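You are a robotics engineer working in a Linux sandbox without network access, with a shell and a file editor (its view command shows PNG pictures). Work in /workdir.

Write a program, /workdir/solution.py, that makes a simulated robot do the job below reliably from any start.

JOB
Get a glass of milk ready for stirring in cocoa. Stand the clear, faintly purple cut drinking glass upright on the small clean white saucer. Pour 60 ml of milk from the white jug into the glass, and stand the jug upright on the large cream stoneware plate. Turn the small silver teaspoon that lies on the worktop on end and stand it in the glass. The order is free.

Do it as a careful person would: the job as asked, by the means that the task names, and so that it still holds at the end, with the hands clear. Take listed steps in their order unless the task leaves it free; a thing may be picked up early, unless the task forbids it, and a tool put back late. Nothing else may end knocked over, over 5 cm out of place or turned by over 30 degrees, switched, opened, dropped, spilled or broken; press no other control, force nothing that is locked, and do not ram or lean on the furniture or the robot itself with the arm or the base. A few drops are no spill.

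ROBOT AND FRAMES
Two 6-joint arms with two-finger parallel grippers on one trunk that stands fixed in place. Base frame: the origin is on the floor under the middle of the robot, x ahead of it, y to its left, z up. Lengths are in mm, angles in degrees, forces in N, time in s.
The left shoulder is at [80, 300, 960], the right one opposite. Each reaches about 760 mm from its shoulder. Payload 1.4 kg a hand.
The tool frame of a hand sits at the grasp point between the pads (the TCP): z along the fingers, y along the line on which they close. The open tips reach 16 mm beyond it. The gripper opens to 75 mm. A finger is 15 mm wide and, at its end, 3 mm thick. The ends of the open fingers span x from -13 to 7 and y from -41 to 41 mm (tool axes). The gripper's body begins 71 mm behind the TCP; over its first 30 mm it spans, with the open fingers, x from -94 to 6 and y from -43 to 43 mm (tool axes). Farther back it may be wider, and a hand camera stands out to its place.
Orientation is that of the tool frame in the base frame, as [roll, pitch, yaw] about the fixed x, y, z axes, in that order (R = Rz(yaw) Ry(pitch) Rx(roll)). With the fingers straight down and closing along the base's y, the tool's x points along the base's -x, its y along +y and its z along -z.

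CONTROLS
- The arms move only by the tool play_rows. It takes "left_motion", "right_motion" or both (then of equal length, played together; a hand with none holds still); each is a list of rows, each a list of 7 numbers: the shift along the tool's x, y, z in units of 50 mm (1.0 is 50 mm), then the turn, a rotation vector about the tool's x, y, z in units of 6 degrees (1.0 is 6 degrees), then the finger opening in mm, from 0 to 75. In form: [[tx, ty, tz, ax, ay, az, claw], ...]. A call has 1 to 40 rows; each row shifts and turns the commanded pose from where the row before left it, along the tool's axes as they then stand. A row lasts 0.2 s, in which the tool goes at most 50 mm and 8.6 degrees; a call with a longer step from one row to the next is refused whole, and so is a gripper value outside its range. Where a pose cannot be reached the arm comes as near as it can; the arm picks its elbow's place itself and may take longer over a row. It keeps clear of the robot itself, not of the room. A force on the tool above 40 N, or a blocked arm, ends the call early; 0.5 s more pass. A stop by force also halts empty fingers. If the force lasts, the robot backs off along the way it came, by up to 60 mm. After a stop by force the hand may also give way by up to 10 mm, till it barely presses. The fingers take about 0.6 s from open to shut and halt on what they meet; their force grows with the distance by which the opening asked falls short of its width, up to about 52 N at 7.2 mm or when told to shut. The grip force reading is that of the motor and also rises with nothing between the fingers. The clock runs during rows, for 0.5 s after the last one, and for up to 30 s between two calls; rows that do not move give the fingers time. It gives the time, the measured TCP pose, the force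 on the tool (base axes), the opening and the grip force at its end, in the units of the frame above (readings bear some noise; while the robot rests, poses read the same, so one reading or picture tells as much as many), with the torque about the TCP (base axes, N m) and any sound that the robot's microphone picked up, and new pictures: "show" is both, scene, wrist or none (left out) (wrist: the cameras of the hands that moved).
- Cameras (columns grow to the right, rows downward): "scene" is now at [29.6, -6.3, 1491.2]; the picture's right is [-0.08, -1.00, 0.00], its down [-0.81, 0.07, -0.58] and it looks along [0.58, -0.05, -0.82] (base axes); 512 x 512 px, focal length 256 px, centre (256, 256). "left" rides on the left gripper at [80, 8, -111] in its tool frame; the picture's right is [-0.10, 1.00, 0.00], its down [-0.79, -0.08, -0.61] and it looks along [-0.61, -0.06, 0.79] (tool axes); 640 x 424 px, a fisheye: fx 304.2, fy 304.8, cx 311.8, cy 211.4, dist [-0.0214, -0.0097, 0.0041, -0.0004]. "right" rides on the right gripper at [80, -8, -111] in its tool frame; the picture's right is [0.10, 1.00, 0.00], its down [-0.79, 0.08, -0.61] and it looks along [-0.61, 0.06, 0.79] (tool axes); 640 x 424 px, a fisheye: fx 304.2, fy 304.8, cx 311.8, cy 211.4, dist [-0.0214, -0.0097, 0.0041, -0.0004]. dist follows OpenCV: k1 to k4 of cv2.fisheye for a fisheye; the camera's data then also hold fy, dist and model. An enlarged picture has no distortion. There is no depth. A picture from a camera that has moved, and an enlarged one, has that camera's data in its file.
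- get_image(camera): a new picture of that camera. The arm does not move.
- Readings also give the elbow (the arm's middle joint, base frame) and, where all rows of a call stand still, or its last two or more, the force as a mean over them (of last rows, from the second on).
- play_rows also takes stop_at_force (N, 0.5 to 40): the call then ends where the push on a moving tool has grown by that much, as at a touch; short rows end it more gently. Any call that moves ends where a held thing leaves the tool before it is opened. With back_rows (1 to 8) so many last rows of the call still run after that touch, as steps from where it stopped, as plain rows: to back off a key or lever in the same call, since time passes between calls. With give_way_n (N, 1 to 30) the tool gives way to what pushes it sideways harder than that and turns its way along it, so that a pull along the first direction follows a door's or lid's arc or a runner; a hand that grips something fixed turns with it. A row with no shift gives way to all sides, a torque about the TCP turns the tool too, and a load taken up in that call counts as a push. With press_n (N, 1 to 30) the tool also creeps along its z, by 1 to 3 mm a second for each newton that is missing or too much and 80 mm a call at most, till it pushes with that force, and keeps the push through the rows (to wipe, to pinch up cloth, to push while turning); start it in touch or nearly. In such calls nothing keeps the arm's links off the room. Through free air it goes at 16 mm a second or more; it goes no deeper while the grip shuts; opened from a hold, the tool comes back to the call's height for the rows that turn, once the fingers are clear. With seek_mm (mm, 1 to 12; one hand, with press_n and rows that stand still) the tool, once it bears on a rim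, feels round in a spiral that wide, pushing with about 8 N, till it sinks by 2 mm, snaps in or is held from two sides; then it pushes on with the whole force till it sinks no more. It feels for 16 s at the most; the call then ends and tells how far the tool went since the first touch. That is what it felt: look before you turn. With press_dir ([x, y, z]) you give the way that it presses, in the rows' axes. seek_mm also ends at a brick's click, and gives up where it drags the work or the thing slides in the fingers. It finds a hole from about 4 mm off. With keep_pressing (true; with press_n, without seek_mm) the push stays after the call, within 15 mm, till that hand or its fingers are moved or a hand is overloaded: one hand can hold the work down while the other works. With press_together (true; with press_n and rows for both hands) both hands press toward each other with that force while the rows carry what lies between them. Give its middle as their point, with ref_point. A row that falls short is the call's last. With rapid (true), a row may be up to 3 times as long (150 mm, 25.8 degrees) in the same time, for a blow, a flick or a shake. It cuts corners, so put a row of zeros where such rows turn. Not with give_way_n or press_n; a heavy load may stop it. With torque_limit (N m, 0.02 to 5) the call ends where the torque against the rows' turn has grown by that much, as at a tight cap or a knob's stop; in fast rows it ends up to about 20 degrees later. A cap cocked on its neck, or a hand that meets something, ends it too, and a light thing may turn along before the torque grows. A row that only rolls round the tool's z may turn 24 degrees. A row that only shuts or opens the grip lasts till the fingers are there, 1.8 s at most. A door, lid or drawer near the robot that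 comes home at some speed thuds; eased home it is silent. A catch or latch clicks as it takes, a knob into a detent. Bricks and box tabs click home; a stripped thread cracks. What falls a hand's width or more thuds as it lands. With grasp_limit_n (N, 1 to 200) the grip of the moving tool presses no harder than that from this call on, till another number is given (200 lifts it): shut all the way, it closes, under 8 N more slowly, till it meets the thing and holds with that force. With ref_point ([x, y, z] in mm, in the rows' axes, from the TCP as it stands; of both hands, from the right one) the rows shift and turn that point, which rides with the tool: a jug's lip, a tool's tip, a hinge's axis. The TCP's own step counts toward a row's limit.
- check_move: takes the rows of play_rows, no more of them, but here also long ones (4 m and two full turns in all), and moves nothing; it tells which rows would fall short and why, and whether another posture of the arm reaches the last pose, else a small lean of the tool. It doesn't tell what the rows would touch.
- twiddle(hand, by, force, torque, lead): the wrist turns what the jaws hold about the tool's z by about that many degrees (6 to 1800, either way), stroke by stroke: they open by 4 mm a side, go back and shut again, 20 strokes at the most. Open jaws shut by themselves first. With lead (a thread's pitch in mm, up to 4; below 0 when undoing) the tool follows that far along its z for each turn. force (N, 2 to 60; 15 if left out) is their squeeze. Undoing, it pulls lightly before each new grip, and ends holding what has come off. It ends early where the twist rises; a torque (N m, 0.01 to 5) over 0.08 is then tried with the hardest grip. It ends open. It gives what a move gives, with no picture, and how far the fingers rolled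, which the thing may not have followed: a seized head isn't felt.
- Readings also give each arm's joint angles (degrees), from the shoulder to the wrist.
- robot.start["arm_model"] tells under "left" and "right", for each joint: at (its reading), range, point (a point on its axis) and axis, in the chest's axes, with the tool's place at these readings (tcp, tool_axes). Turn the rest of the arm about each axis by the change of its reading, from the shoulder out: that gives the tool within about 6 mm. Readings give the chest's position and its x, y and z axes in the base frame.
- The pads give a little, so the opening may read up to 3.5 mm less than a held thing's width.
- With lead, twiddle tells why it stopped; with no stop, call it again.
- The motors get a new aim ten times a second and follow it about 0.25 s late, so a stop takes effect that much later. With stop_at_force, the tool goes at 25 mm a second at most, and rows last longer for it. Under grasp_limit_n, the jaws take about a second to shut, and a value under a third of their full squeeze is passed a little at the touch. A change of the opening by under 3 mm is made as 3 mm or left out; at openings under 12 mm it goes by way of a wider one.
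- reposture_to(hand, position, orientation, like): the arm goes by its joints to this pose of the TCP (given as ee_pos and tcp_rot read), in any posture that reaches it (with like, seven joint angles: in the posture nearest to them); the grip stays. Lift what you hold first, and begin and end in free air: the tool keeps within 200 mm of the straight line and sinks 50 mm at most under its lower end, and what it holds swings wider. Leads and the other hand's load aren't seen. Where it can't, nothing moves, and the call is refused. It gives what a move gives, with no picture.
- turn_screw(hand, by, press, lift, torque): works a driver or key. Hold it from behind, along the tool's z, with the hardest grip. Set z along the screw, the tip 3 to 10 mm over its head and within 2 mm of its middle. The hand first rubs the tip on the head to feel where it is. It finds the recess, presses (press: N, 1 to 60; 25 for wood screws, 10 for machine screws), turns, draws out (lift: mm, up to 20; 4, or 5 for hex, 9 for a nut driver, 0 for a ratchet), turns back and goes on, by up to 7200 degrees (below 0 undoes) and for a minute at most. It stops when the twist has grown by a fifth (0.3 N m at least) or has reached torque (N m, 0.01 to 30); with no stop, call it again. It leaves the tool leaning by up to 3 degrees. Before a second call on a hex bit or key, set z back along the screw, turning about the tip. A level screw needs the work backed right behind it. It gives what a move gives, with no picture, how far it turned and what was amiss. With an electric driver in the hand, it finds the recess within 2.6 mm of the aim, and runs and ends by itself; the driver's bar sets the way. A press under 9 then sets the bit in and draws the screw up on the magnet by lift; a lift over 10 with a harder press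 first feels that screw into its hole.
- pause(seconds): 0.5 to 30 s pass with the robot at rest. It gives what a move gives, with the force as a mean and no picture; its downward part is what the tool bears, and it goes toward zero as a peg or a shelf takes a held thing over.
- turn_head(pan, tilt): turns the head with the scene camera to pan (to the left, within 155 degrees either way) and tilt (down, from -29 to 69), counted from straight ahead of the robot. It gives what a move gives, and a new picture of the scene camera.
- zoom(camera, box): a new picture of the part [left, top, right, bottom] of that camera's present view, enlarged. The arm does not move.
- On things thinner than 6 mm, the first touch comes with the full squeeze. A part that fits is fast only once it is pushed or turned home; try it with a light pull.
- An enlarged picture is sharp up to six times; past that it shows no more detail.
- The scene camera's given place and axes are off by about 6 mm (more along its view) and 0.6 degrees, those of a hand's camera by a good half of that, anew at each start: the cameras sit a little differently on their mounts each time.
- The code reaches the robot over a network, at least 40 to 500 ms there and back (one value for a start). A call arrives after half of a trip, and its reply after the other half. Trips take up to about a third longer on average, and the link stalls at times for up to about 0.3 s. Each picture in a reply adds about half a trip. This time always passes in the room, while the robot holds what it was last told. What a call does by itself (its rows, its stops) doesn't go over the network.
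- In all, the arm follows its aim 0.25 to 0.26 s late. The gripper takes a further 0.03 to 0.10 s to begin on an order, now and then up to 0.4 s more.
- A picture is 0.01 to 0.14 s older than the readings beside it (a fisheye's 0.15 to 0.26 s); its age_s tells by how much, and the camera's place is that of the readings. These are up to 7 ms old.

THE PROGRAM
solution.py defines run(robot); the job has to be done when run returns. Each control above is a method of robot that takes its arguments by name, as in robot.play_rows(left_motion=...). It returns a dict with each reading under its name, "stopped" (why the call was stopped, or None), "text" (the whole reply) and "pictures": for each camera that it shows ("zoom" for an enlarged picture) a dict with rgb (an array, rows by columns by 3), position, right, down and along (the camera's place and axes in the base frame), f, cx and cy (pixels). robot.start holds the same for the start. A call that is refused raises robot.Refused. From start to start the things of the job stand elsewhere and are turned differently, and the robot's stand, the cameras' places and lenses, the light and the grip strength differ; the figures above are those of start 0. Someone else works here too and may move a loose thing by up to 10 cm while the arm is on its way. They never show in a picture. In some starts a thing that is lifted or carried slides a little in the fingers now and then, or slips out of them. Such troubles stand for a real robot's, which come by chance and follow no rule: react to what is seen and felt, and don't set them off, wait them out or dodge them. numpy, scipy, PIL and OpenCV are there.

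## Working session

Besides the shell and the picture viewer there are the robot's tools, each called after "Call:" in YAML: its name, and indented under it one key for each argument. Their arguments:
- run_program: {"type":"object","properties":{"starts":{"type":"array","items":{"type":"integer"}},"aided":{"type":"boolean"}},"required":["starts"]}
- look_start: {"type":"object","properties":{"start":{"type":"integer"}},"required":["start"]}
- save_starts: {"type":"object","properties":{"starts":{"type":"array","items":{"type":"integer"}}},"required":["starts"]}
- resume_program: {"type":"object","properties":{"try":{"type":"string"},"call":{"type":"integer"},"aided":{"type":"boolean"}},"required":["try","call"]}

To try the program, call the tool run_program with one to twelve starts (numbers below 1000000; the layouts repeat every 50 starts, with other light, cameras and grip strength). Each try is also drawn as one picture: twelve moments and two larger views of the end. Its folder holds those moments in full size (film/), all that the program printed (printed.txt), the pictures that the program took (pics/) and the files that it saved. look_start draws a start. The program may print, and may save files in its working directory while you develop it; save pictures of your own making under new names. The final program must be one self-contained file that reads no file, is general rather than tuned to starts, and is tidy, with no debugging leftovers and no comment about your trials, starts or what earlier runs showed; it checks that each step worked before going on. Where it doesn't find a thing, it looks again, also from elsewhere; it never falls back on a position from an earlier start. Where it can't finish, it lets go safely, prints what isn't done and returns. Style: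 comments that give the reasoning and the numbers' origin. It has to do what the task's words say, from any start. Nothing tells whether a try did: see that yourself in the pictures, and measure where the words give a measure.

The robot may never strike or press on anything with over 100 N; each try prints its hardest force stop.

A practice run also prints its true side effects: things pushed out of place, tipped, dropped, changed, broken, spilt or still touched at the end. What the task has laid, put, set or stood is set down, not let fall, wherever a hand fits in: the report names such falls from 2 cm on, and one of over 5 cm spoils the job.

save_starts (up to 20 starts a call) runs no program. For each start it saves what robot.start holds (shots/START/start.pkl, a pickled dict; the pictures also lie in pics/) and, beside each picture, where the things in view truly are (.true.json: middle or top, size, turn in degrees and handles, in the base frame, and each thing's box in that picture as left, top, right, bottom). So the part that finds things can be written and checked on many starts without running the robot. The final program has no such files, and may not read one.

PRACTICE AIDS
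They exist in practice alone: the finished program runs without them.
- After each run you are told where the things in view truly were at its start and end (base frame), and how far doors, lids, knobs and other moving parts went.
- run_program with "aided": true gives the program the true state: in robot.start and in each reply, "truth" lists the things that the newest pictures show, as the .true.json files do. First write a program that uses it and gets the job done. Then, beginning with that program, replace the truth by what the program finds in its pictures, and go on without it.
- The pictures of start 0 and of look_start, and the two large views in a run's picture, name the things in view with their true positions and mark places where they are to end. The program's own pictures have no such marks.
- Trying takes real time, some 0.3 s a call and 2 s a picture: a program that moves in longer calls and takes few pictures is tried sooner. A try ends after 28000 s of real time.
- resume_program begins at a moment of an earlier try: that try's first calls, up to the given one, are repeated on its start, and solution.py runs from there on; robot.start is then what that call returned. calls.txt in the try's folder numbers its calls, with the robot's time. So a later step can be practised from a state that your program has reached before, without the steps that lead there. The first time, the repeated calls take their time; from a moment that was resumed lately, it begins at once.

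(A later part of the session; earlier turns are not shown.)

```bash
cd /workdir; cat src/f_plan.py
```

```text
# ------------------------------------------------------------------------------------------------
# Planning
# ------------------------------------------------------------------------------------------------
# A grip is the tool's pose in the thing's frame. Choices come as (cost, choice); a cost of 1 is
# about one mild drawback. The fingers slope down, so that the camera under them clears the worktop.

def backed(tool, distance):
    return moved(tool, -distance * tool[:3, 2])


def with_fingertips(grips):
    """The flat grips also 7 mm shorter, for what stands at the very end of the arm's reach."""
    return grips + [(cost + 2, backed(grip, 7)) for cost, grip in grips if grip[2, 2] > -0.4]


# The glass is taken 20 mm under its rim, where it is narrowest and hangs steady.
GLASS_GRIPS = with_fingertips([(abs(pitch - 35) / 12, pose(aim(azimuth, pitch), [0, 0, 90]))
                               for pitch in (35, 27, 43, 20, 50, 12) for azimuth in range(0, 360, 12)])


def jug_grip(azimuth, pitch):
    """The jug is taken by its neck: its thin handle would pivot between the fingers."""
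    return pose(aim(azimuth, pitch), [0, 0, 87])


# From behind, the fingers pass over the handle or, the flatter they are, on both sides of it.
JUG_GRIPS = with_fingertips([(abs(pitch - 38) / 12 + (azimuth > 90) / 2, jug_grip(azimuth, pitch))
                             for pitch, spread in ((38, 44), (46, 44), (29, 33), (20, 22), (12, 22))
                             for azimuth in (*range(-spread, spread + 1, 11), *range(128, 233, 13))])
# For pouring, the fingers pass just over the handle and reach down to the shoulder. Each then bears
# on both shoulder and rim, 35 mm apart, so the tipped jug cannot swing between the pads.
POURING_GRIP = pose(aim(-36, 40), [0, 0, 74])
SKEW = -15.0        # the jug tips a little to the side of its spout, which suits the wrist's range


def spoon_grip(along, azimuth, tilt, lean):
    """A pinch from above whose fingertips, 16 mm beyond the TCP, just rest on the worktop."""
    rotation = rx(lean) @ aim(azimuth, 90 + tilt)
    return pose(rotation, [along, 0, 0] - (18 + 0.1 * abs(tilt)) * rotation[:, 2])


# Pinched 20 to 30 mm from its end, the spoon reaches the glass's floor with the fingers above the rim.
# There it lies so low that both fingertips have to be on the worktop: they may tilt along it, not lean.
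STANDING_GRIPS = [(tilt / 20, spoon_grip(-98 + 0.4 * tilt, 180, tilt, 0)) for tilt in (0, 12, 22, 32)]
SHIFTING_GRIPS = [(abs(tilt) / 15 + abs(lean) / 10, spoon_grip(-50, azimuth, tilt, lean))
                  for azimuth in (0, 180) for tilt in (0, 15, -15, 30, -30, 42, -42)
                  for lean in (0, 12, -12, 24, -24)]

GRIPS = {"glass": GLASS_GRIPS, "jug": JUG_GRIPS}
DISH_FOR = {"glass": "saucer", "jug": "plate"}
EASY_GRIP = 4.4             # a dearer pouring grip is worth turning the jug for
FURTHER_MOVE = 7.0          # the cost of taking a thing up once more

Handling = collections.namedtuple("Handling", "approach opening squeeze widths weight balance")
# The length of the straight approach, the opening for it, the grip's force, the widths that it may
# then read, the weight at the start (N), and where that acts in the thing's frame.
HANDLING = {"glass": Handling(110, OPEN, 30, (62, 73), 2.5, (0, 0, 45)),
            "jug": Handling(110, OPEN, 200, (53, 69), 3.5, (0, 0, 40)),
            "spoon": Handling(50, 32, 200, (2, 14), 0.2, (-35, 0, 7))}
HIGH_APPROACH = 6.0         # a hand comes in this much too high, lest it brush the jug's handle
SPOON_ABOVE = 122.0         # its tip then hangs 20 mm over the rim
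MOST_TILT = 95.0            # the jug is then all but empty

Move = collections.namedtuple("Move", "cost hand name grip target")
Pouring = collections.namedtuple("Pouring", "cost azimuth watch")


def stops_before(name, grip):
    """Where the hand stops to look on its way to a grip. The spoon shows whole from over its middle."""
    stop = backed(grip, HANDLING[name].approach)
    if name == "spoon":
        return [moved(stop, [-50 - apply(grip, [0, 0, 18])[0], 0, 0])]
    return [stop, moved(backed(grip, 65), HIGH_APPROACH * UP)]


def any_yaw(place):
    return [pose(rz(yaw), place) for yaw in range(0, 360, 12)]


def count_like(frame, others):
    """How many of the others lie within 20 mm and 20 degrees."""
    return sum(apart(frame[:3, 3], other[:3, 3]) < 20 and max(gap(frame, other)) < 20 for other in others)


def cheapest(choices):
    choices = [choice for choice in choices if choice and choice[0] < math.inf]
    return min(choices, key=lambda choice: choice[0], default=None)


def tipped_jug(glass, azimuth, tilt):
    """The jug's frame when it is tipped toward azimuth over the glass at this place.

    The lip comes to 10 mm before the glass's middle while the jug tips to 40 degrees, when even a
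    well filled one does not run yet. Its height keeps the belly and the lower finger 10 mm off the rim.
    """
    lip = (glass - np.interp(tilt, [0, 40], [80, 10]) * level(azimuth)
           + np.interp(tilt, [0, 25, 40, 55, 75], [125, 155, 155, 140, 130]) * UP)
    rotation = rz(azimuth) @ ry(tilt) @ rz(SKEW)
    return pose(rotation, lip - rotation @ JUG_LIP)


class Planner:
    """Chooses hands, grips, places and ways. It moves nothing."""

    def __init__(self, arms, room):
        self.arms, self.room = arms, room
        self.tried = []                     # tool poses that were used; a new attempt prefers others
        self.unusable = []                  # frames from which the jug or the spoon had to be moved on

    def reach_cost(self, hand, poses, needed=3):
        """For a list of poses, or many: nothing while all joints stay 20 degrees inside their ranges.

        Under 10 degrees there is little room left to correct the hand's place and to bear a load.
        """
        least = self.arms[hand].leeway(poses).min(-1)
        return np.where(least < needed, math.inf, np.interp(least, [-5, 3, 6, 10, 20], [24, 6, 3, 0.8, 0]))

    def stance_cost(self, hand, poses, opening, obstacles):
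        """The same, and dearer with anything within 25 mm of the hand; endless within 7."""
        cost = self.reach_cost(hand, poses)
        reached = cost < math.inf
        if reached.any():
            discs = discs_at(np.asarray(poses)[reached], hand_parts(opening)).reshape(reached.sum(), -1, 4)
            for margin, extra in ((25, 1), (15, 2), (7, math.inf)):
                cost[reached] += np.where(needed_lift(discs, obstacles, margin) > 0, extra, 0)
        return cost

    def grip_costs(self, hand, name, frames, grips):
        """A table: the cost of gripping a thing in each of these frames (rows) in each of these ways."""
        obstacles, handling = self.room.obstacles(name, "worktop"), HANDLING[name]
        stances = np.array([[grip, backed(grip, handling.approach), stops_before(name, grip)[-1]] for grip in grips])
        return np.array([self.stance_cost(hand, frame @ stances, handling.opening, obstacles)
                         for frame in frames]).reshape(len(frames), len(grips))

    def picks(self, name, grips):
        """The grips that can be taken now: cost, hand and grip."""
        frame, picks = self.room.things[name], []
        for hand in SIDE:
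            costs = self.grip_costs(hand, name, [frame], [grip for _, grip in grips])[0]
            picks += [(cost + extra + 1.5 * count_like(frame @ grip, self.tried), hand, grip)
                      for (cost, grip), extra in zip(grips, costs) if extra < math.inf]
        return picks

    def free_way(self, hand, end, held=None):
        """The way of an empty hand, or one with these held parts, and how deep it cuts into things.

        All joints turn evenly; where something is in between, the shoulder first swings the arm up.
        """
        arm = self.arms[hand]
        parts = hand_parts(arm.opening) if held is None else np.concatenate([hand_parts(arm.opening), held])
        obstacles = self.room.obstacles(*["spoon"] * (held is not None))
        ways = []
        for swings in ((0, 0), (0, 10), (10, 0), (12, 12), (0, 25), (25, 0), (25, 25), (45, 45)):
            stops = [tool_at(arm.base, joints_for(arm.base, tool) - [0, swing, 0, 0, 0, 0])
                     for tool, swing in zip((arm.goal, end), swings)]
            stops = [arm.goal, *(stop for stop, swing in zip(stops, swings) if swing), end]
            way = [tool for a, b in zip(stops, stops[1:]) for tool in arm.by_joints(a, b)]
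            # The ends lie near things on purpose, so the margin grows from there on to 25 mm.
            places = np.array(way)[:, :3, 3]
            from_ends = cdist(places, [arm.goal[:3, 3], end[:3, 3]]).min(1)
            depth = needed_lift(discs_at(way, parts), obstacles, np.minimum(0.25 * from_ends, 25)).max()
            ways.append((depth, way))
            if depth == 0:
                break
        return cheapest(ways)

    def carry_way(self, move, needed=3, slid=0.0):
        """Cost and tool poses for carrying a thing upright to just above its target, or None.

        It passes 14 mm over whatever is beneath, so that little harm is done should it slip, and
        round high things rather than over them. It may have slid so many mm down the fingers.
        """
        _, hand, name, grip, end = move
        start, bulk = self.room.things[name], self.room.bulk(name)
        parts = np.column_stack([bulk[:, [0, 1, 2, 4]], np.full(len(bulk), slid + 10.0 * (name == "spoon"))])
        fingers = hand_parts(HANDLING[name].widths[1])
        obstacles = self.room.obstacles(name)
        shift, angle = gap(start, end)
        ways = []
        for detour in (0, 50, -50, 100, -100, 160, -160):
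            length = math.hypot(shift, 2.3 * detour)
            frames = np.array([start, *straight(start, end, 16 * max(shift, 1) / max(length, 1), 4)])
            bow = detour * np.sin(np.linspace(0, np.pi, len(frames)))
            frames[:, :3, 3] += bow[:, None] * np.cross(UP, level(azimuth_of(end[:3, 3] - start[:3, 3])))
            if frames[:, 0, 3].min() < min(start[0, 3], end[0, 3], self.room.edge + 50) - 1:
                continue
            discs = np.concatenate([discs_at(frames, parts), discs_at(frames @ grip, fingers)], 1)
            lift = needed_lift(discs, obstacles, 14)
            lift = (lift - 12 * np.abs(np.subtract.outer(*[range(len(lift))] * 2))).max(1)      # ramps
            way = [moved(frame, UP * rise) @ grip for frame, rise in zip(frames, lift)]
            close_calls = np.maximum(needed_lift(discs, obstacles, 28) - lift, 0).mean()
            ways.append((self.reach_cost(hand, way, needed) + length / 300 + angle / 180 + lift.mean() / 20
                         + lift.max() / 40 + close_calls / 30, way))
        return cheapest(ways)

    def move(self, name, picks, targets):
        """The best way to take a thing by one of these picks to one of these frames, or None."""
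        targets, moves = [target for target in targets if target[0] < math.inf], []
        for hand, own in itertools.groupby(picks, key=lambda pick: pick[1]):
            own = list(own)
            table = self.grip_costs(hand, name, [frame for _, frame in targets], [grip for *_, grip in own])
            moves += [Move(table[row, column] + targets[row][0] + own[column][0], hand, name, own[column][2],
                           targets[row][1]) for row, column in np.argwhere(table < math.inf)]
        best = sorted(moves, key=lambda move: move.cost)[:150]
        carried = (move._replace(cost=move.cost + way[0]) for move in best if (way := self.carry_way(move)))
        return cheapest(itertools.islice(carried, 10))

    def make_usable(self, name, grips, spots, uses):
        """The first of up to three moves that leave a thing fit for use, or None.

        Spots are the frames that it can be set down in, uses the costs of using it there. A wrist
        often cannot turn it far enough in one go, so a spot is also worth the best move from it.
        """
        self.unusable.append(self.room.things[name])
        frames = [frame for _, frame in spots]
        staying = np.array([cost + 4 * count_like(frame, self.unusable) for cost, frame in spots])
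        table = np.hstack([self.grip_costs(hand, name, frames, [grip for _, grip in grips]) for hand in SIDE])
        taking, worth = table + [cost for cost, _ in grips] * len(SIDE), uses
        for _ in range(2):
            leaving = (table + (staying + worth)[:, None]).min(0, initial=math.inf)
            worth = np.minimum(uses, FURTHER_MOVE + (taking + leaving).min(1))
        targets = [(cost, frame) for cost, frame in zip(staying + worth, frames)
                   if not count_like(frame, self.unusable[-1:])]
        return self.move(name, self.picks(name, grips), targets)

    def spots(self, name, frames, roomy):
        """Cost and frame for setting a thing down: endless within 20 mm of another, nothing if roomy."""
        bulk, others = self.room.bulk(name), self.room.obstacles(name, "worktop")
        spots = []
        for frame in frames:
            places = apply(frame, bulk[:, :3])
            space = (cdist(places[:, :2], others[:, :2]) - others[:, 3] - bulk[:, 4:]).min()
            free = min(space, (places[:, 0] - bulk[:, 4]).min() - self.room.edge) >= 20
            spots.append((2 * max(0.0, 1 - space / roomy) ** 2 if free else math.inf, frame))
        return spots

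    def front(self, depths, ys):
        """Places on the worktop, at these depths behind its edge."""
        return lattice(self.room.edge + np.array(depths), ys, [TOP]).reshape(-1, 3)

    def resting_place(self, move):
        """A move of the held thing to the nearest free spot; the given one, back, is worth 15 cm more."""
        here = self.room.things[move.name]
        frames = [pose(rz(azimuth_of(here[:3, 0])), [*(here[:2, 3] + shift[:2]), TOP]) for shift in grid(120, 20)]
        costs = self.grip_costs(move.hand, move.name, frames, [move.grip])[:, 0] / 4
        spots = [(cost + extra, frame) for (cost, frame), extra in zip(self.spots(move.name, frames, 40), costs)]
        return cheapest(move._replace(cost=cost + apart(here[:3, 3], frame[:3, 3]) / 100, target=frame)
                        for cost, frame in spots + [(-1.5, move.target)])

    def dish_spots(self, name):
        """The middle of the thing's dish; on the plate's wide flat, also places nearer to the arm."""
        dish = DISH_FOR[name]
        middle = self.room.place(dish) + UP * DISHES[dish].heights[0]
        inward = level(azimuth_of(self.arms["right"].base - middle))
        return [(off / 15, frame) for off in ((0, 25, 50) if dish == "plate" else (0,))
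                for frame in any_yaw(middle + off * inward)]

    def onto_dish(self, name):
        return self.move(name, self.picks(name, GRIPS[name]), self.dish_spots(name))

    # The milk -----------------------------------------------------------------------------------

    def pouring_grip_cost(self, frame):
        return (self.grip_costs("right", "jug", [frame], [POURING_GRIP])[0, 0]
                + 1.5 * count_like(frame @ POURING_GRIP, self.tried))

    def jug_uses(self, frames):
        """The cost of pouring from the jug in these frames, which differ in yaw alone."""
        place = frames[0][:3, 3]
        costs = np.array([self.pouring_grip_cost(frame) for frame in frames])
        costs[costs > EASY_GRIP - 1] = math.inf         # it will not stand quite as planned
        if place[2] == TOP:
            costs += [cost for cost, _ in self.spots("jug", frames, 70)]
        easiest = azimuth_of(place - self.arms["right"].base) + 10 - azimuth_of(POURING_GRIP[:3, 2])
        costs += [abs(wrap(azimuth_of(frame[:3, 0]) - easiest)) / 20 for frame in frames]
        with self.room.supposing("jug", frames[costs.argmin()]):
            works = costs.min() < math.inf and self.pour()
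        return costs + (apart(place, self.room.place("plate")) / 200 if works else math.inf)

    def turn_jug(self):
        """A move toward a frame in which the jug can be taken once the glass stands ready for pouring."""
        with self.room.supposing("jug", self.room.things["plate"]):
            ready = [self.room.things["glass"]] if self.pouring(self.room.place("glass")) else self.pouring_spots()
        # The flat worktop is the safer place to turn it on, as the plate's rim has to be crossed.
        spots = [(cost / 2 + 2, frame) for cost, frame in self.dish_spots("jug")]
        for place in self.front(range(70, 280, 35), range(-350, 116, 35)):
            spots += self.spots("jug", any_yaw(place), 50)
        spots = [spot for spot in spots if spot[0] < math.inf]
        with self.room.supposing("glass", (ready + [self.room.things["glass"]])[0]):
            uses = [self.jug_uses([frame for _, frame in alike])
                    for _, alike in itertools.groupby(spots, key=lambda spot: tuple(spot[1][:3, 3]))]
        return self.make_usable("jug", JUG_GRIPS, spots, np.concatenate(uses))

    def pouring(self, glass):
        """How the right hand pours into a glass at this place while the left one watches, or None."""
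        obstacles = self.room.obstacles("jug", "glass", "worktop")
        radial = azimuth_of(glass - self.arms["right"].base)
        choices = []
        for azimuth in radial + np.arange(60, 121, 10):
            tools = [tipped_jug(glass, azimuth, tilt) @ POURING_GRIP for tilt in (MOST_TILT, 0, 40, 65)]
            choices.append((self.stance_cost("right", tools, 64, obstacles), azimuth, tools))
        tipping = cheapest(choices)
        taking = self.room.things["jug"] @ POURING_GRIP
        fetching = [backed(taking, HANDLING["jug"].approach), taking, moved(taking, 70 * UP)]
        watching = tipping and self.watch(glass, arm_balls(self.arms["right"], fetching + tipping[2], 64))
        return watching and Pouring(tipping[0] + watching[0], tipping[1], watching[1])

    def watch(self, glass, other_arm):
        """Cost and pose for the left camera to look at the milk's level, edge-on from its own height.

        The robot halts an arm that comes within about 20 mm of the other one; twice that is kept.
        """
        obstacles, low_ones = self.room.obstacles("glass"), self.room.obstacles("glass", "worktop")
        choices = []
        for azimuth, distance in itertools.product(range(-85, -14, 10), range(235, 341, 35)):
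            eye = glass + UP * 21 - distance * level(azimuth)
            sight = np.array([[(*(glass - run * level(azimuth))[:2], glass[2] + 3, 30)
                               for run in range(40, distance, 25)]])
            tool = pose(aim(azimuth, 22), eye - aim(azimuth, 22) @ [80, 8, -111])
            balls = arm_balls(self.arms["left"], [tool], OPEN)
            space = (cdist(balls[:, :3], other_arm[:, :3]) - balls[:, 3:] - other_arm[:, 3]).min()
            if space > 40 and not needed_lift(sight, low_ones, 0).any():
                choices.append((self.stance_cost("left", [tool], OPEN, obstacles) + max(0, 60 - space) / 10
                                + (distance - 235) / 70 + abs(azimuth + 45) / 60 + count_like(tool, self.tried), tool))
        return cheapest(choices)

    def pour(self):
        """The pouring, and the move that brings the jug to its beginning; or None."""
        glass = self.room.place("glass")
        pouring = self.pouring_grip_cost(self.room.things["jug"]) < math.inf and self.pouring(glass)
        move = pouring and Move(0, "right", "jug", POURING_GRIP, tipped_jug(glass, pouring.azimuth, 0))
        return (pouring, move) if move and self.carry_way(move) else None

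    def pouring_spots(self):
        """Frames on the worktop's front in which the glass stands free and can be poured into, the best first."""
        frames = [pose(np.eye(3), place) for place in self.front(range(62, 230, 22), range(-220, 250, 22))]
        spots = [(cost + pouring.cost - frame[0, 3] / 400, frame) for cost, frame in self.spots("glass", frames, 90)
                 if cost < math.inf and (pouring := self.pouring(frame[:3, 3]))]
        return [frame for _, frame in sorted(spots, key=lambda spot: spot[0])]

    def glass_for_pouring(self):
        """A move of the glass to one of these spots, or None."""
        picks = self.picks("glass", GLASS_GRIPS)
        for frame in self.pouring_spots()[:20]:
            with self.room.supposing("glass", frame):
                works = self.pour()
            if move := works and self.move("glass", picks, [(0, each) for each in any_yaw(frame[:3, 3])]):
                return move
        return None

    # The spoon ----------------------------------------------------------------------------------

    def spoon_parts(self, grip):
        """Balls around the held spoon, in the tool frame."""
        bulk = self.room.bulk("spoon")
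        return np.column_stack([apply(inverse(grip), bulk[:, :3] + 7 * UP), bulk[:, 4], bulk[:, 4]])

    def spoon_to_glass(self, picks):
        """A move that hangs the spoon in the glass, with its tip 3 mm over the floor, or None.

        Hung at a slant, it lets tilted fingers reach farther.
        """
        obstacles = self.room.obstacles("spoon", "glass")
        middle = self.room.place("glass") + UP * (GLASS_FLOOR + 3 + 62)
        moves = []
        for (cost, hand, grip), yaw, slant in itertools.product(picks, range(0, 360, 10), (0, 10)):
            rotation = rz(yaw) @ ry(90 - slant)
            target = pose(rotation, middle - rotation @ [SPOON_EDGE[-1, 0] - 62, 0, 7])
            tool = target @ grip
            poses = [moved(tool, UP * SPOON_ABOVE), tool, moved(backed(tool, 75), UP * 20)]
            aside = abs(wrap(azimuth_of(tool[:3, 2]) - azimuth_of(middle - self.arms[hand].base)))
            if aside < 80 and tool[2, 2] < 0.05:
                moves.append(Move(cost + self.stance_cost(hand, poses, 32, obstacles) + aside / 60 + slant / 8,
                                  hand, "spoon", grip, target))
        return cheapest(moves)

    def spoon_spots(self, ys):
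        """Free spots for the spoon, with its middle near the worktop's front but not at the brink."""
        frames = [pose(rz(yaw), middle + 49 * level(yaw))
                  for middle in self.front(range(50, 191, 20), ys) for yaw in range(0, 360, 10)]
        return [(cost + max(0.0, self.room.edge + 70 - apply(frame, [[0, 0, 0], [-98, 0, 0]])[:, 0].min()) / 25, frame)
                for cost, frame in self.spots("spoon", frames, 100) if cost < math.inf]

    def turn_spoon(self):
        """A move toward a frame in which a hand can take the spoon so as to stand it in the glass."""
        spots = self.spoon_spots(range(-250, 451, 50))
        uses = np.full(len(spots), math.inf)
        for hand, (cost, grip) in itertools.product(SIDE, STANDING_GRIPS):
            if move := self.spoon_to_glass([(cost, hand, grip)]):
                pinches = self.grip_costs(hand, "spoon", [frame for _, frame in spots], [grip])[:, 0]
                uses = np.minimum(uses, move.cost + 1.5 * pinches)      # it will not lie quite as planned
        here = self.room.place("spoon")
        return self.make_usable("spoon", SHIFTING_GRIPS,
                                [(cost + apart(here, frame[:3, 3]) / 300, frame) for cost, frame in spots], uses)

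    def spoon_aside(self):
        """A move that takes the spoon out of the space for pouring, to the left; None if it is there."""
        if "spoon" not in self.room.things or apply(self.room.things["spoon"], [-49, 0, 0])[1] > 270:
            return None
        return self.move("spoon", self.picks("spoon", SHIFTING_GRIPS), self.spoon_spots(range(300, 501, 50)))
```

```bash
cd /workdir; sed -n 1,290p src/h_job.py
```

```text
# ------------------------------------------------------------------------------------------------
# The job
# ------------------------------------------------------------------------------------------------

# Parked, the hands are out of the scene camera's view of the worktop.
PARK = {"left": pose(aim(45, 55), [330, 560, 1120]), "right": pose(aim(-30, 55), [330, -470, 1120])}

# Poses of the left hand (x, y, z, azimuth, pitch, roll), mirrored for the right one. They lie above
# all that stands on the front of a worktop. Those for the calibration turn every wrist joint widely.
CALIBRATION_POSES = [(360, 360, 1110, -20, 50, 0), (470, 370, 1110, -50, 45, 20), (560, 310, 1100, 5, 35, 0),
                     (540, 190, 1105, -35, 40, -65), (450, 140, 1100, -40, 45, 0), (400, 150, 1100, 10, 60, 0),
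                     (400, 220, 1100, 15, 55, 75), (380, 280, 1100, -25, 58, -75), (470, 260, 1080, -5, 62, 0),
                     (480, 300, 1130, 15, 35, -40)]
LOOKOUTS = [(330, 330, 1100, 0, 68, 0), (340, 170, 1100, -30, 68, 0), (480, 240, 1100, -20, 55, 0)]

# The least score of a true fit; the likeliest wrong places score well under these.
SURE = {"glass": 0.38, "jug": 0.45, "spoon": 0.22, "saucer": 0.5, "plate": 0.5}
SURELY_OUTSIDE = 0.33                       # the same for a spoon that was seen in the glass
MOVED = 110.0                               # someone else moves a thing by up to 10 cm


def mirrored(hand, x, y, z, azimuth, pitch, roll):
    return pose(aim(azimuth * SIDE[hand], pitch, roll * SIDE[hand]), [x, y * SIDE[hand], z])


def box_around(place, reach, height):
    return lattice((-reach, reach), (-reach, reach), (0, height)).reshape(-1, 3) + place


class Job:
    """Looks, takes the next step that the worktop's state calls for, parks the hands, and looks again."""

    def __init__(self, robot):
        self.robot = robot
        self.body = Body(robot)
        self.arms = self.body.arms
        self.room = Room()
        self.plan = Planner(self.arms, self.room)
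        self.held = None                    # the move that brings the held thing back to where it stood
        self.snug = (0.0, 0.0)              # the openings between which it has not slid
        self.near = {}                      # for a hand among the things: how to open, how far to back out
        self.milk = 0.0                     # ml, as last measured
        self.dry_pours = 0                  # that ended with the jug tipped fully and milk still missing
        self.calibrated = False
        self.view = None                    # of the last survey
        self.spoon_taken = False            # toward the glass, since that survey
        self.refuted = []                   # frames in which a close look did not find the thing

    # Getting ready ------------------------------------------------------------------------------

    def unfold(self):
        """The hands may hang before the worktop's edge: they rise there, and only then go out."""
        self.body.play({hand: straight(arm.goal, moved(arm.goal, UP * max(0, 1000 - arm.goal[2, 3])), 30)
                        for hand, arm in self.arms.items()})
        self.body.play({hand: arm.by_joints(arm.goal, tool_at(
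            arm.base, [joints_for(arm.base, arm.goal)[0], -10, 85, 75, 0, 0])) for hand, arm in self.arms.items()})
        for hand in SIDE:
            self.body.resync(hand)
        self.body.head_picture = self.robot.turn_head(pan=0, tilt=48)["pictures"]["scene"]

    def both_to(self, poses, **options):
        """Both hands, high over the worktop, to these poses; they rest there for a sharp picture."""
        self.body.play({hand: arm.by_joints(arm.goal, poses[hand]) + [poses[hand]] * 3
                        for hand, arm in self.arms.items()}, **options)

    def calibrate(self):
        self.both_to(PARK)
        head_view = self.whole_view(1000, 1120, 720)
        shots = []
        for numbers in CALIBRATION_POSES:
            self.both_to({hand: mirrored(hand, *numbers) for hand in SIDE}, show="wrist")
            reply = self.body.reply
            shots += [(hand, reply, details(self.body.hand_view(hand, reply["pictures"][hand]), 450))
                      for hand in SIDE]
        self.both_to(PARK)
        calibrate(self.body, head_view, shots)
        self.calibrated = True

    # Looking ------------------------------------------------------------------------------------

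    def whole_view(self, x=860, z=1010, focal=660):
        """The scene camera's view of the worktop as far as x and z, at nearly a pixel a millimetre."""
        return self.body.head_view([(NEAR[0], y, TOP) for y in (-600, 560)] + [(x, 0, z)], focal)

    def find(self, name, finder, low=NEAR, high=FAR):
        """Search a view for a thing between two corners; note and return its frame, or None."""
        fits = finder.search(low, high, TOP, 24 if name == "spoon" else 6)
        if name in self.room.things:        # where it is expected, a poorer fit will do
            fits.append(finder.refine(self.room.things[name], range(0, 360, 6)))
            fits = [(score + 0.2 * SURE[name] * (apart(frame[:3, 3], self.room.place(name)) < MOVED), frame)
                    for score, frame in fits]
        fits = [(score - 0.06 * count_like(frame, self.refuted), frame) for score, frame in fits
                if frame[0, 3] > self.room.edge]
        score, frame = max(fits, key=lambda fit: fit[0], default=(0.0, np.eye(4)))
        NOTE('find', name, score, frame)
        if score < (SURELY_OUTSIDE if name == "spoon" and self.room.spoon_in_glass else SURE[name]):
            return None
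        self.room.things[name] = frame
        return frame

    def seat(self, name, finder):
        """One picture does not tell near from high: slide a thing along its ray till it stands on its dish."""
        found = self.room.things[name]
        if self.room.seated(found)[2, 3] > TOP:
            middle = apply(found, 50 * UP)
            sight = unit(finder.view.eye - middle)
            frames = [self.room.seated(moved(found, shift)) for shift in grid(36, 3)]
            frame = min(frames, key=lambda each: np.linalg.norm(np.cross(apply(each, 50 * UP) - middle, sight)))
            self.room.things[name] = finder.refine(frame, range(0, 360, 6))[1]

    def survey(self):
        """Find all things and the clutter. Each thing that is found is left out for the next ones."""
        room, view = self.room, self.whole_view()
        middle = np.array([550, 0, TOP])
        finders, missing, before = {}, [], dict(room.things)
        for name in ("glass", "jug", "plate", "saucer"):
            finders[name] = Finder(view, name, middle)
            if self.find(name, finders[name]) is None:
                missing.append(name)
                room.things.pop(name, None)
            else:
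                room.hide(view, name)
        for name, dish in DISH_FOR.items():
            if name in missing:
                continue
            # A thing on a dish's rim may tip it up. The dish is looked for again once that is lifted.
            if (dish in missing and dish in before
                    and apart(room.place(name), before[dish][:3, 3]) < DISHES[dish].radii[-1] + FOOT):
                room.things[dish] = before[dish]
                missing.remove(dish)
            self.seat(name, finders[name])
        if "plate" in room.things:
            room.edge = front_edge(view, min(room.place(name)[0] - room.bulk(name)[0, 4] / 2
                                             for name in room.things if name != "spoon"))
        if self.spoon_taken and "glass" in room.things:
            room.spoon_in_glass = mouth_changed(self.view, view, room.place("glass"))
        self.view, self.spoon_taken = view, False
        front = [room.edge + 15, -400], [room.edge + 330, FAR[1]]
        if self.find("spoon", Finder(view, "spoon", middle), *front) is not None:
            room.spoon_in_glass = False
            room.hide(view, "spoon")
        else:
            room.things.pop("spoon", None)
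            missing += ["spoon"] * (not room.spoon_in_glass)
        room.set_clutter(find_clutter(view, room.edge))
        for name in missing:
            if not self.look_around(name) and name != "spoon":      # without it, the rest can be done
                raise Trouble(f"the {name} is not to be seen")

    def look_around(self, name):
        """Search for a thing with the hands' cameras; tell whether it was found."""
        for numbers in LOOKOUTS:
            self.both_to({hand: mirrored(hand, *numbers) for hand in SIDE}, show="wrist")
            for hand in SIDE:
                view = self.body.hand_view(hand, self.body.reply["pictures"][hand])
                for other in set(self.room.things) - set(DISHES):
                    self.room.hide(view, other)
                middle = view.eye + 230 * level(numbers[3] * SIDE[hand])
                finder = Finder(view, name, np.r_[middle[:2], TOP])
                if self.find(name, finder, middle[:2] - (150, 220), middle[:2] + 220) is not None:
                    if name in DISH_FOR:
                        self.seat(name, finder)
                    self.both_to(PARK)
                    return True
        self.both_to(PARK)
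        return False

    def confirm(self, name, view):
        """A thing's frame if it is still where it was seen, so that no place nearby fits clearly better.

        The view corrects its place across the line of sight; along it, a picture tells little.
        """
        frame, place = self.room.things[name], self.room.place(name)
        for other in {"glass", "jug"} & set(self.room.things) - {name}:
            if name in DISHES or apart(self.room.place(other), view.eye) < apart(place, view.eye):
                self.room.hide(view, other)
        finder, yaws = Finder(view, name, place), range(-6, 7, 3)
        sight = unit(view.eye - place - UP * BULK[name][0][3] / 2)
        fits = [finder.refine(pose(frame[:3, :3], other), yaws, sight)
                for other in [place, *finder.candidates(place - MOVED, place + MOVED, place[2], 4)]]
        score, found = max([fit for fit in fits if gap(fit[1], frame)[0] < 14] + fits[:1], key=lambda fit: fit[0])
        rival = max(fit[0] for fit in fits)
        NOTE('confirm', name, score, found, view=view, was=frame, rival=rival)
        if score < max(rival - 0.1, 0.2):
            return None
        shift = found[:3, 3] - place
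        rotation = (found if name == "spoon" else frame)[:3, :3]        # the jug's yaw shows best from above
        return pose(rotation, place + (shift - sight * (shift @ sight)) * [1, 1, 0])

    def look_closely(self, hand, name):
        frame = self.confirm(name, self.body.hand_view(hand))
        if frame is None:
            self.refuted.append(self.room.things[name])
            raise Trouble(f"the {name} is not where it was seen")
        self.room.things[name] = frame

    def stayed(self, name):
        """Whether a thing is at its known place, by the scene camera; if not, that finds the new one."""
        place = self.room.place(name)
        view = self.body.head_view(box_around(place, self.room.bulk(name)[0, 4] + 15, BULK[name][0][3]), 720)
        if (frame := self.confirm(name, view)) is not None:
            self.room.things[name] = frame
            return True
        view = self.whole_view()
        self.room.hide(view, self.held.name)
        finder = Finder(view, name, place)
        if self.find(name, finder, place - MOVED, place + MOVED) is not None:
            return False
        if finder.shown(self.room.things[name]) > 0.5:
            raise Trouble(f"the {name} is not where it was seen")
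        return True                         # an arm hides its place, and it is nowhere else

    # Handling -----------------------------------------------------------------------------------

    def go(self, hand, end, mm=20.0, rest=0):
        """Straight to a pose, mm a row."""
        self.body.play({hand: straight(self.arms[hand].goal, end, mm) + [end] * rest})

    def travel(self, hand, end, held=None):
        depth, way = self.plan.free_way(hand, end, held)
        if depth > 10 and end is not PARK[hand]:
            raise Trouble(f"the {hand} hand has no free way")
        self.body.play({hand: way + [end]})

    def set_fingers(self, hand, opening, **options):
        self.arms[hand].opening = opening
        self.body.play({hand: [self.arms[hand].goal] * 2}, **options)

    def weight(self, name):
        gained = {"glass": self.milk / 100 + 0.2 * self.room.spoon_in_glass, "jug": -self.milk / 100}
        return HANDLING[name].weight + gained.get(name, 0.0)

    def holds(self, move):
        low, high = HANDLING[move.name].widths
        return self.arms[move.hand].opening == 0 and low < self.body.width(move.hand) < high

    def has_slid(self):
        return not self.snug[0] < self.body.width(self.held.hand) < self.snug[1]

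    def check_hold(self):
        if not self.holds(self.held):
            raise Trouble(f"the {self.held.name} is not in the fingers")
        if self.has_slid():
            raise Trouble(f"the {self.held.name} has slid in the fingers")

    def approach(self, move):
        """Look at the thing from close by, and once more just before the fingers reach it."""
        hand, name, handling = move.hand, move.name, HANDLING[move.name]
        self.arms[hand].opening = handling.opening
        stops = stops_before(name, move.grip)
        self.travel(hand, self.room.things[name] @ stops[0])
        self.look_closely(hand, name)
        for stop in stops[1:]:
            self.go(hand, self.room.things[name] @ stop, rest=1)
            self.near[hand] = handling.opening, handling.approach / 2
            self.look_closely(hand, name)
        tool = self.room.things[name] @ move.grip
        self.near[hand] = handling.opening, handling.approach
        self.go(hand, moved(backed(tool, 0.4 * handling.approach), HIGH_APPROACH * UP), 15)
        self.body.settle(hand, 1.5)
        off = apply(inverse(self.arms[hand].goal), self.body.tool(hand)[:3, 3])
        if abs(off[1]) > 4 or np.linalg.norm(off) > 9:
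            raise Trouble(f"the {hand} hand does not get to the {name}")
        # The soft arm turns 10 mm too deep into some 2 N, which keeps the fingertips on the worktop.
        self.go(hand, moved(tool, -10 * UP) if name == "spoon" else tool, 0.1 * handling.approach)
        if name != "spoon":
            self.body.settle(hand, 2.5, 1)
        NOTE('at grip', name, hand, self.body.tool(hand), tool)

    def take(self, move):
        """Grip a thing; return the move with the grip as it has turned out."""
        hand, name, arm, handling = move.hand, move.name, self.arms[move.hand], HANDLING[move.name]
        self.plan.tried.append(self.room.things[name] @ move.grip)
        self.approach(move)
        self.set_fingers(hand, 0, grasp_limit_n=handling.squeeze)
        if not self.holds(move):
            raise Trouble(f"the {name} is not in the fingers")
        # Glass and jug taper, so a slide changes the opening: by 0.7 mm for 5 to 9 mm, and by twice
        # as much on the jug's shoulder. Their slope may also lift the closing hand.
        slack = 9 if name == "spoon" else 1.4 if move.grip is POURING_GRIP else 0.7
        self.snug = (self.body.width(hand) - slack, self.body.width(hand) + slack)
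        frame = self.room.things[name]
        if name != "spoon":
            move = move._replace(grip=moved(move.grip, UP * (self.body.tool(hand) - frame @ move.grip)[2, 3]))
        NOTE('gripped', self.body.width(hand), move.grip[2, 3].round())
        self.held = move._replace(target=frame)
        arm.load, arm.load_at = self.weight(name), apply(inverse(move.grip), handling.balance)
        return move
```

```bash
cd /workdir; sed -n 291,560p src/h_job.py; cat dev/tail.py
```

```text
    def carry(self, move):
        """Bring the held thing to just above its target, feeling every 8 cm that it hangs right."""
        hand, name, slid = move.hand, move.name, self.has_slid()
        planned = self.plan.carry_way(move, -5, 25 * slid)
        if not planned:
            raise Trouble(f"there is no way to carry the {name}")
        way = planned[1]
        legs = [way[first:first + 5] for first in range(1, len(way), 5)]
        for leg in [straight(self.arms[hand].goal, way[0], 6) + way[:1], *legs]:
            self.body.play({hand: leg})
            self.room.things[name] = leg[-1] @ inverse(move.grip)
            NOTE('leg', self.body.width(hand), (self.body.tool(hand) - leg[-1])[:3, 3])
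            self.body.settle(hand, 9, 1)
            if not slid:
                self.check_hold()
        self.body.settle(hand, 2)

    def feel_down(self, hand, tool):
        """Sink toward a pose till the tool stays behind, as the held thing has landed; return where that is."""
        for goal in straight(self.arms[hand].goal, tool, 5):
            self.body.play({hand: [goal]})
            if (self.body.tool(hand) - goal)[2, 3] > 8:         # friction alone holds it back by up to 5 mm
                return moved(tool, UP * (self.body.tool(hand) - tool)[2, 3])
        return tool

    def set_down(self, move):
        """Lower the held thing, leave its weight to what it stands on, let go and back out."""
        hand, arm, tool = move.hand, self.arms[move.hand], move.target @ move.grip
        if self.has_slid():                 # it hangs lower than it did, by up to 30 mm
            tool = self.feel_down(hand, tool)
        self.go(hand, moved(tool, UP), 5)
        arm.load = 0.0
        self.go(hand, moved(tool, -2 * UP), rest=1)
        NOTE('at set', move.name, hand, self.body.tool(hand), tool)
        self.room.things[move.name] = move.target
        self.let_go(hand)

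    def let_go(self, hand):
        opening, distance = self.near[hand]
        self.held, self.arms[hand].load = None, 0.0
        self.set_fingers(hand, opening)
        del self.near[hand]
        self.go(hand, backed(self.arms[hand].goal, distance), 12)

    def deliver(self, move):
        """Carry the held thing to its target; over a dish, set it down only once that is seen to be there."""
        dish = move.target[2, 3] > TOP and DISH_FOR[move.name]
        for _ in range(3):
            self.carry(move)
            if not dish:
                return self.set_down(move)
            seen = self.room.place(dish)
            if self.stayed(dish):
                return self.set_down(move._replace(target=moved(move.target, (self.room.place(dish) - seen) * [1, 1, 0])))
            move = self.onto_dish()
        raise Trouble(f"the {dish} does not stay in its place")

    def onto_dish(self):
        """A move of the held thing onto its dish."""
        _, hand, name, grip, _ = self.held
        move = self.plan.move(name, [(0, hand, grip)], self.plan.dish_spots(name))
        if not move:
            raise Trouble(f"the {DISH_FOR[name]} is out of reach")
        return move

    def park(self):
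        """The right hand goes first, as the watching left one lies under that arm."""
        for hand in ("right", "left"):
            if gap(self.arms[hand].goal, PARK[hand])[0] > 20:
                self.travel(hand, PARK[hand])
                self.body.resync(hand)

    def put_away(self, attempt):
        """Set the held thing down on a safe spot; if that has failed thrice, right where it is."""
        move, arm = self.held, self.arms[self.held.hand]
        here, arm.load = arm.goal @ inverse(move.grip), self.weight(move.name)
        if move.name == "spoon":
            if gap(here, move.target)[0] > 30:          # first out of the glass, should it hang in it
                self.go(move.hand, moved(arm.goal, UP * np.interp(arm.goal[2, 3], [1000, 1020, 1160], [20, 140, 0])))
                self.travel(move.hand, moved(move.target @ move.grip, 45 * UP), self.plan.spoon_parts(move.grip))
            self.spoon_taken = False
        elif attempt < 3:
            self.room.things[move.name] = here
            move = self.plan.resting_place(move)
            if apart(here[:3, 3], move.target[:3, 3]) > 3:
                self.carry(move)
        else:
            move = move._replace(target=self.room.seated(here))
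        self.set_down(move)

    def recover(self):
        """After a trouble: put down what is still held, get the hands clear, and tell if that worked."""
        for attempt in range(5):
            try:
                if self.held and self.holds(self.held) and attempt < 4:
                    self.put_away(attempt)
                for hand in list(self.near):
                    self.let_go(hand)
                self.park()
                return True
            except (Trouble, self.robot.Refused) as trouble:
                print("Trouble:", trouble)
        return False

    # The steps ----------------------------------------------------------------------------------

    def shift(self, move):
        self.deliver(self.take(move))

    def stand_spoon(self, move):
        hand, arm = move.hand, self.arms[move.hand]
        self.take(move)
        self.spoon_taken = True
        self.go(hand, backed(arm.goal, 50), 8)
        for _ in range(3):
            self.check_hold()
            self.travel(hand, moved(move.target @ move.grip, UP * SPOON_ABOVE), self.plan.spoon_parts(move.grip))
            self.body.settle(hand)
            if self.stayed("glass"):
                break
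            move = self.plan.spoon_to_glass([(0, hand, move.grip)])
            if not move:
                raise Trouble("the glass is out of reach")
        self.check_hold()
        self.go(hand, moved(move.target @ move.grip, UP * 15), 12)
        self.body.settle(hand, 2, 1)
        self.go(hand, move.target @ move.grip, 5)
        self.held, arm.load = None, 0.0
        self.room.spoon_in_glass = True
        del self.room.things["spoon"], self.near[hand]
        self.set_fingers(hand, 32)
        self.go(hand, moved(backed(arm.goal, 75), UP * 20), 12)

    def pour(self, pouring, move):
        self.arms["left"].opening = OPEN
        self.plan.tried.append(pouring.watch)
        self.travel("left", pouring.watch)
        self.body.settle("left")
        move = self.take(move)
        if self.confirm("glass", self.body.hand_view("left")) is None:      # the right arm may hide it from above
            raise Trouble("the glass has been moved")
        self.carry(move)
        if not self.stayed("glass"):
            raise Trouble("the glass has been moved")
        self.fill(pouring.azimuth)
        self.deliver(self.onto_dish())

    def gauge(self):
        """A function that measures the milk with the left camera, from where that now is."""
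        glass = self.room.place("glass")
        pixels = self.body.hand_view("left").pixels(box_around(glass, 34, 45))
        half = np.ptp(pixels, axis=0).max() / 2
        box = [round(value) for value in (*(pixels.mean(0) - half), *(pixels.mean(0) + half))]

        def measure():
            picture = self.robot.zoom(camera="left", box=box)["pictures"]["zoom"]
            wall = unrolled_wall(self.body.hand_view("left", picture), glass)
            NOTE('wall', self.jug_tilt(), wall, self.body.width('right'))
            self.milk = read_milk(wall)
            NOTE('milk', '%.1f' % self.milk)
        return measure

    def jug_tilt(self):
        return math.degrees(math.acos(min(1.0, (self.arms["right"].goal @ inverse(self.held.grip))[2, 2])))

    def tip(self, azimuth, tilt, step):
        """Tip the jug about its lip to this tilt, by step degrees a row."""
        tilts = np.linspace(self.jug_tilt(), tilt, int(abs(tilt - self.jug_tilt()) / step) + 2)[1:]
        self.body.play({"right": [tipped_jug(self.room.place("glass"), azimuth, each) @ self.held.grip
                                  for each in tilts]})

    def fill(self, azimuth):
        """Tip the jug a little at a time, each time by less than the missing milk calls for.

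        What runs out at a tilt is what the jug cannot hold there, so the flow ends by itself.
        """
        measure, reached = self.gauge(), 44.0
        measure()
        while self.milk < MILK - 3 and reached < MOST_TILT:
            try:
                for tilt in (20, 40):
                    self.tip(azimuth, tilt, 3)
                    self.body.settle("right", 3)
                    self.check_hold()
                self.tip(azimuth, reached, 3)
                while self.milk < MILK + RIPPLES - 1 and reached < MOST_TILT:
                    self.check_hold()
                    reached += np.clip(0.75 * (MILK + RIPPLES - self.milk) / ML_PER_DEGREE, 0.5, 4)
                    self.tip(azimuth, min(reached, MOST_TILT), 1.5)
                    self.robot.pause(seconds=2.5)
                    measure()
            finally:
                self.arms["right"].load = self.weight("jug")
                self.tip(azimuth, 0, 4)
            measure()
        self.dry_pours += self.milk < MILK - 3

    def stands_on_dish(self, name):
        """Whether the thing stands so far within its dish that the slope tilts it by under 6 degrees."""
        dish, within = DISH_FOR[name], {"glass": 14, "jug": 64}[name]
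        return {name, dish} <= set(self.room.things) and apart(self.room.place(name), self.room.place(dish)) < within

    def undone(self):
        """What is left of the job, as far as it was seen."""
        parts = {"the glass is not on the saucer": self.stands_on_dish("glass"),
                 f"the glass holds {self.milk:.0f} ml of milk": self.milk > MILK - 5,
                 "the jug is not on the plate": self.stands_on_dish("jug"),
                 "the spoon is not in the glass": self.room.spoon_in_glass}
        return [part for part, done in parts.items() if not done]

    def toward_milk(self):
        """Pour, or make ready for it: the jug has to be turned right, and the glass near and free."""
        plan = self.plan
        easy = plan.pouring_grip_cost(self.room.things["jug"]) < EASY_GRIP
        if move := not easy and plan.turn_jug():
            return self.shift(move)
        if pour := plan.pour():
            return self.pour(*pour)
        if move := plan.glass_for_pouring() or easy and plan.turn_jug() or plan.spoon_aside():
            return self.shift(move)
        raise Trouble("there is no room for pouring")

    def step(self):
        """Do the next thing. The saucer may be too far back for pouring, so the glass goes there last."""
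        plan = self.plan
        if self.milk <= MILK - 5 and self.dry_pours < 2:
            return self.toward_milk()
        if move := not self.stands_on_dish("jug") and plan.onto_dish("jug"):
            return self.shift(move)
        if "spoon" in self.room.things:
            if move := plan.spoon_to_glass(plan.picks("spoon", STANDING_GRIPS)):
                return self.stand_spoon(move)
            if move := plan.turn_spoon():
                return self.shift(move)
        if move := not self.stands_on_dish("glass") and plan.onto_dish("glass"):
            return self.shift(move)
        raise Trouble("no next step is within reach")


def run(robot):
    job = Job(robot)
    in_a_row = 0
    for _ in range(28):                     # a smooth job takes six to eight rounds
        try:
            if not job.calibrated:
                job.unfold()
                job.calibrate()
            job.survey()
            if not job.undone():
                print(f"Done; the glass holds {job.milk:.0f} ml of milk.")
                return
            job.step()
            job.park()
            in_a_row = 0
        except (Trouble, robot.Refused) as trouble:
            print("Trouble:", trouble)
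            NOTE("TROUBLE", str(trouble)[:90])
            in_a_row += 1
            if not job.recover() or in_a_row == 6:
                break
    print("Not done:", "; ".join(job.undone()))


# ---- development only
import pickle as _pickle, time as _time
np.set_printoptions(precision=1, suppress=True, linewidth=170)
NAMES = dict(glass='drinking glass', saucer='saucer', jug='milk jug', plate='large stoneware plate', spoon='teaspoon')
class _Log:
    def __init__(s, robot):
        s._r = robot; s.start = robot.start; s.Refused = robot.Refused; s.log = [('start', {}, robot.start)]; s.truth = {}; s.see(robot.start); s.t = 0
    def see(s, r):
        for t in r.get('truth') or []: s.truth[t['name']] = t
        s.t = r.get('t', getattr(s, 't', 0))
    def __getattr__(s, name):
        def call(**k):
            if len(s.log) > 600: raise SystemExit('dev abort')
            t0 = _time.time(); r = getattr(s._r, name)(**k); s.see(r); k = dict(k, real=_time.time() - t0)
            s.log.append((name, k, {a: b for a, b in r.items() if a not in ('pictures', 'arm_model')}))
            if r.get('stopped'): _out('STOP', r['stopped'])
            if 'reach' in r.get('text', ''): _out('TEXT', r['text'][:150])
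            return r
        return call
NOTES = []; _F = open('notes.txt', 'w')
def _out(*a): print(len(LOG.log) - 1, 't%.0f' % LOG.t, *a, file=_F, flush=True)
def true_frame(name):
    t = LOG.truth.get(NAMES[name])
    if not t: return None
    c = np.array(t['centre'][:2] + [t['foot_top_z'][0]], float); y = t['yaw']
    if name == 'jug': c = c - 20 * level(y); y = wrap(y + 180)
    if name == 'spoon': c = c + 49 * level(y)
    return c, y, t['tilt']
def NOTE(kind, *a, **k):
    if kind in ('find', 'confirm'):
        name, score, F = a; t = true_frame(name); e = ''
        if t: e = 'err %s %s' % (F[:3, 3] - t[0], '%.0f' % wrap(azimuth_of(F[:3, 0]) - t[1]) if name in ('jug', 'spoon') else '') + (' TILT %d' % t[2] if t[2] > 3 else '')
        _out(kind, name, '%.2f' % score, F[:3, 3].round(), e, 'moved %s rival %.2f' % (F[:2, 3] - k['was'][:2, 3], k['rival']) if k else '')
        if k: k = dict(view=dict(k['view'].__dict__), was=k['was'], truth=t)
    elif kind in ('at grip', 'at set'): _out(kind, a[0], a[1], a[2][:3, 3] - a[3][:3, 3], '%.1f' % gap(a[2], a[3])[1], 'w', LOG.log[-1][2].get(a[1] + '_grip_width'))
    elif kind == 'held':
        t = true_frame(a[0]) if LOG.truth else None
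        if t: _out(kind, a[0], t[0] - a[1][:3, 3], 'tilt', t[2])
    elif kind == 'wall': a = (a[0], a[1].astype(np.uint8), *a[2:]); _out(kind, a[0], *a[2:])
    elif kind != 'view': _out(kind, *a)
    NOTES.append((len(LOG.log) - 1, kind, a, k))
def _wrap(name):
    f = getattr(Job, name)
    def g(self, *a, **k):
        m = next((x for x in a if isinstance(x, Move)), None)
        _out('==', name, *([m.name, m.hand, '%.1f' % m.cost, m.target[:3, 3].round()] if m else []))
        return f(self, *a, **k)
    setattr(Job, name, g)
for _n in ('shift', 'stand_spoon', 'pour', 'recover', 'look_around'): _wrap(_n)
_wv = Job.whole_view
def _whole(self, *a):
    v = _wv(self, *a); NOTE('view', view=dict(v.__dict__, clear=v.clear.copy()), truth={n: true_frame(n) for n in NAMES}); return v
Job.whole_view = _whole
_cal = calibrate
def calibrate(body, *a):
    _cal(body, *a); NOTES.append((len(LOG.log) - 1, 'cal', (), {h: (m.offset, m.bend, m.mount, m.base) for h, m in body.arms.items()}))
    _out('cal', *[(m.offset, m.base) for m in body.arms.values()])
_run = run
def run(robot):
    global LOG
    LOG = _Log(robot); t0 = _time.time()
    try: _run(LOG)
    finally:
        _out('end real %.0f cpu %.0f' % (_time.time() - t0, _time.process_time()))
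        _pickle.dump((LOG.log, NOTES), open('log.pkl', 'wb'))
```

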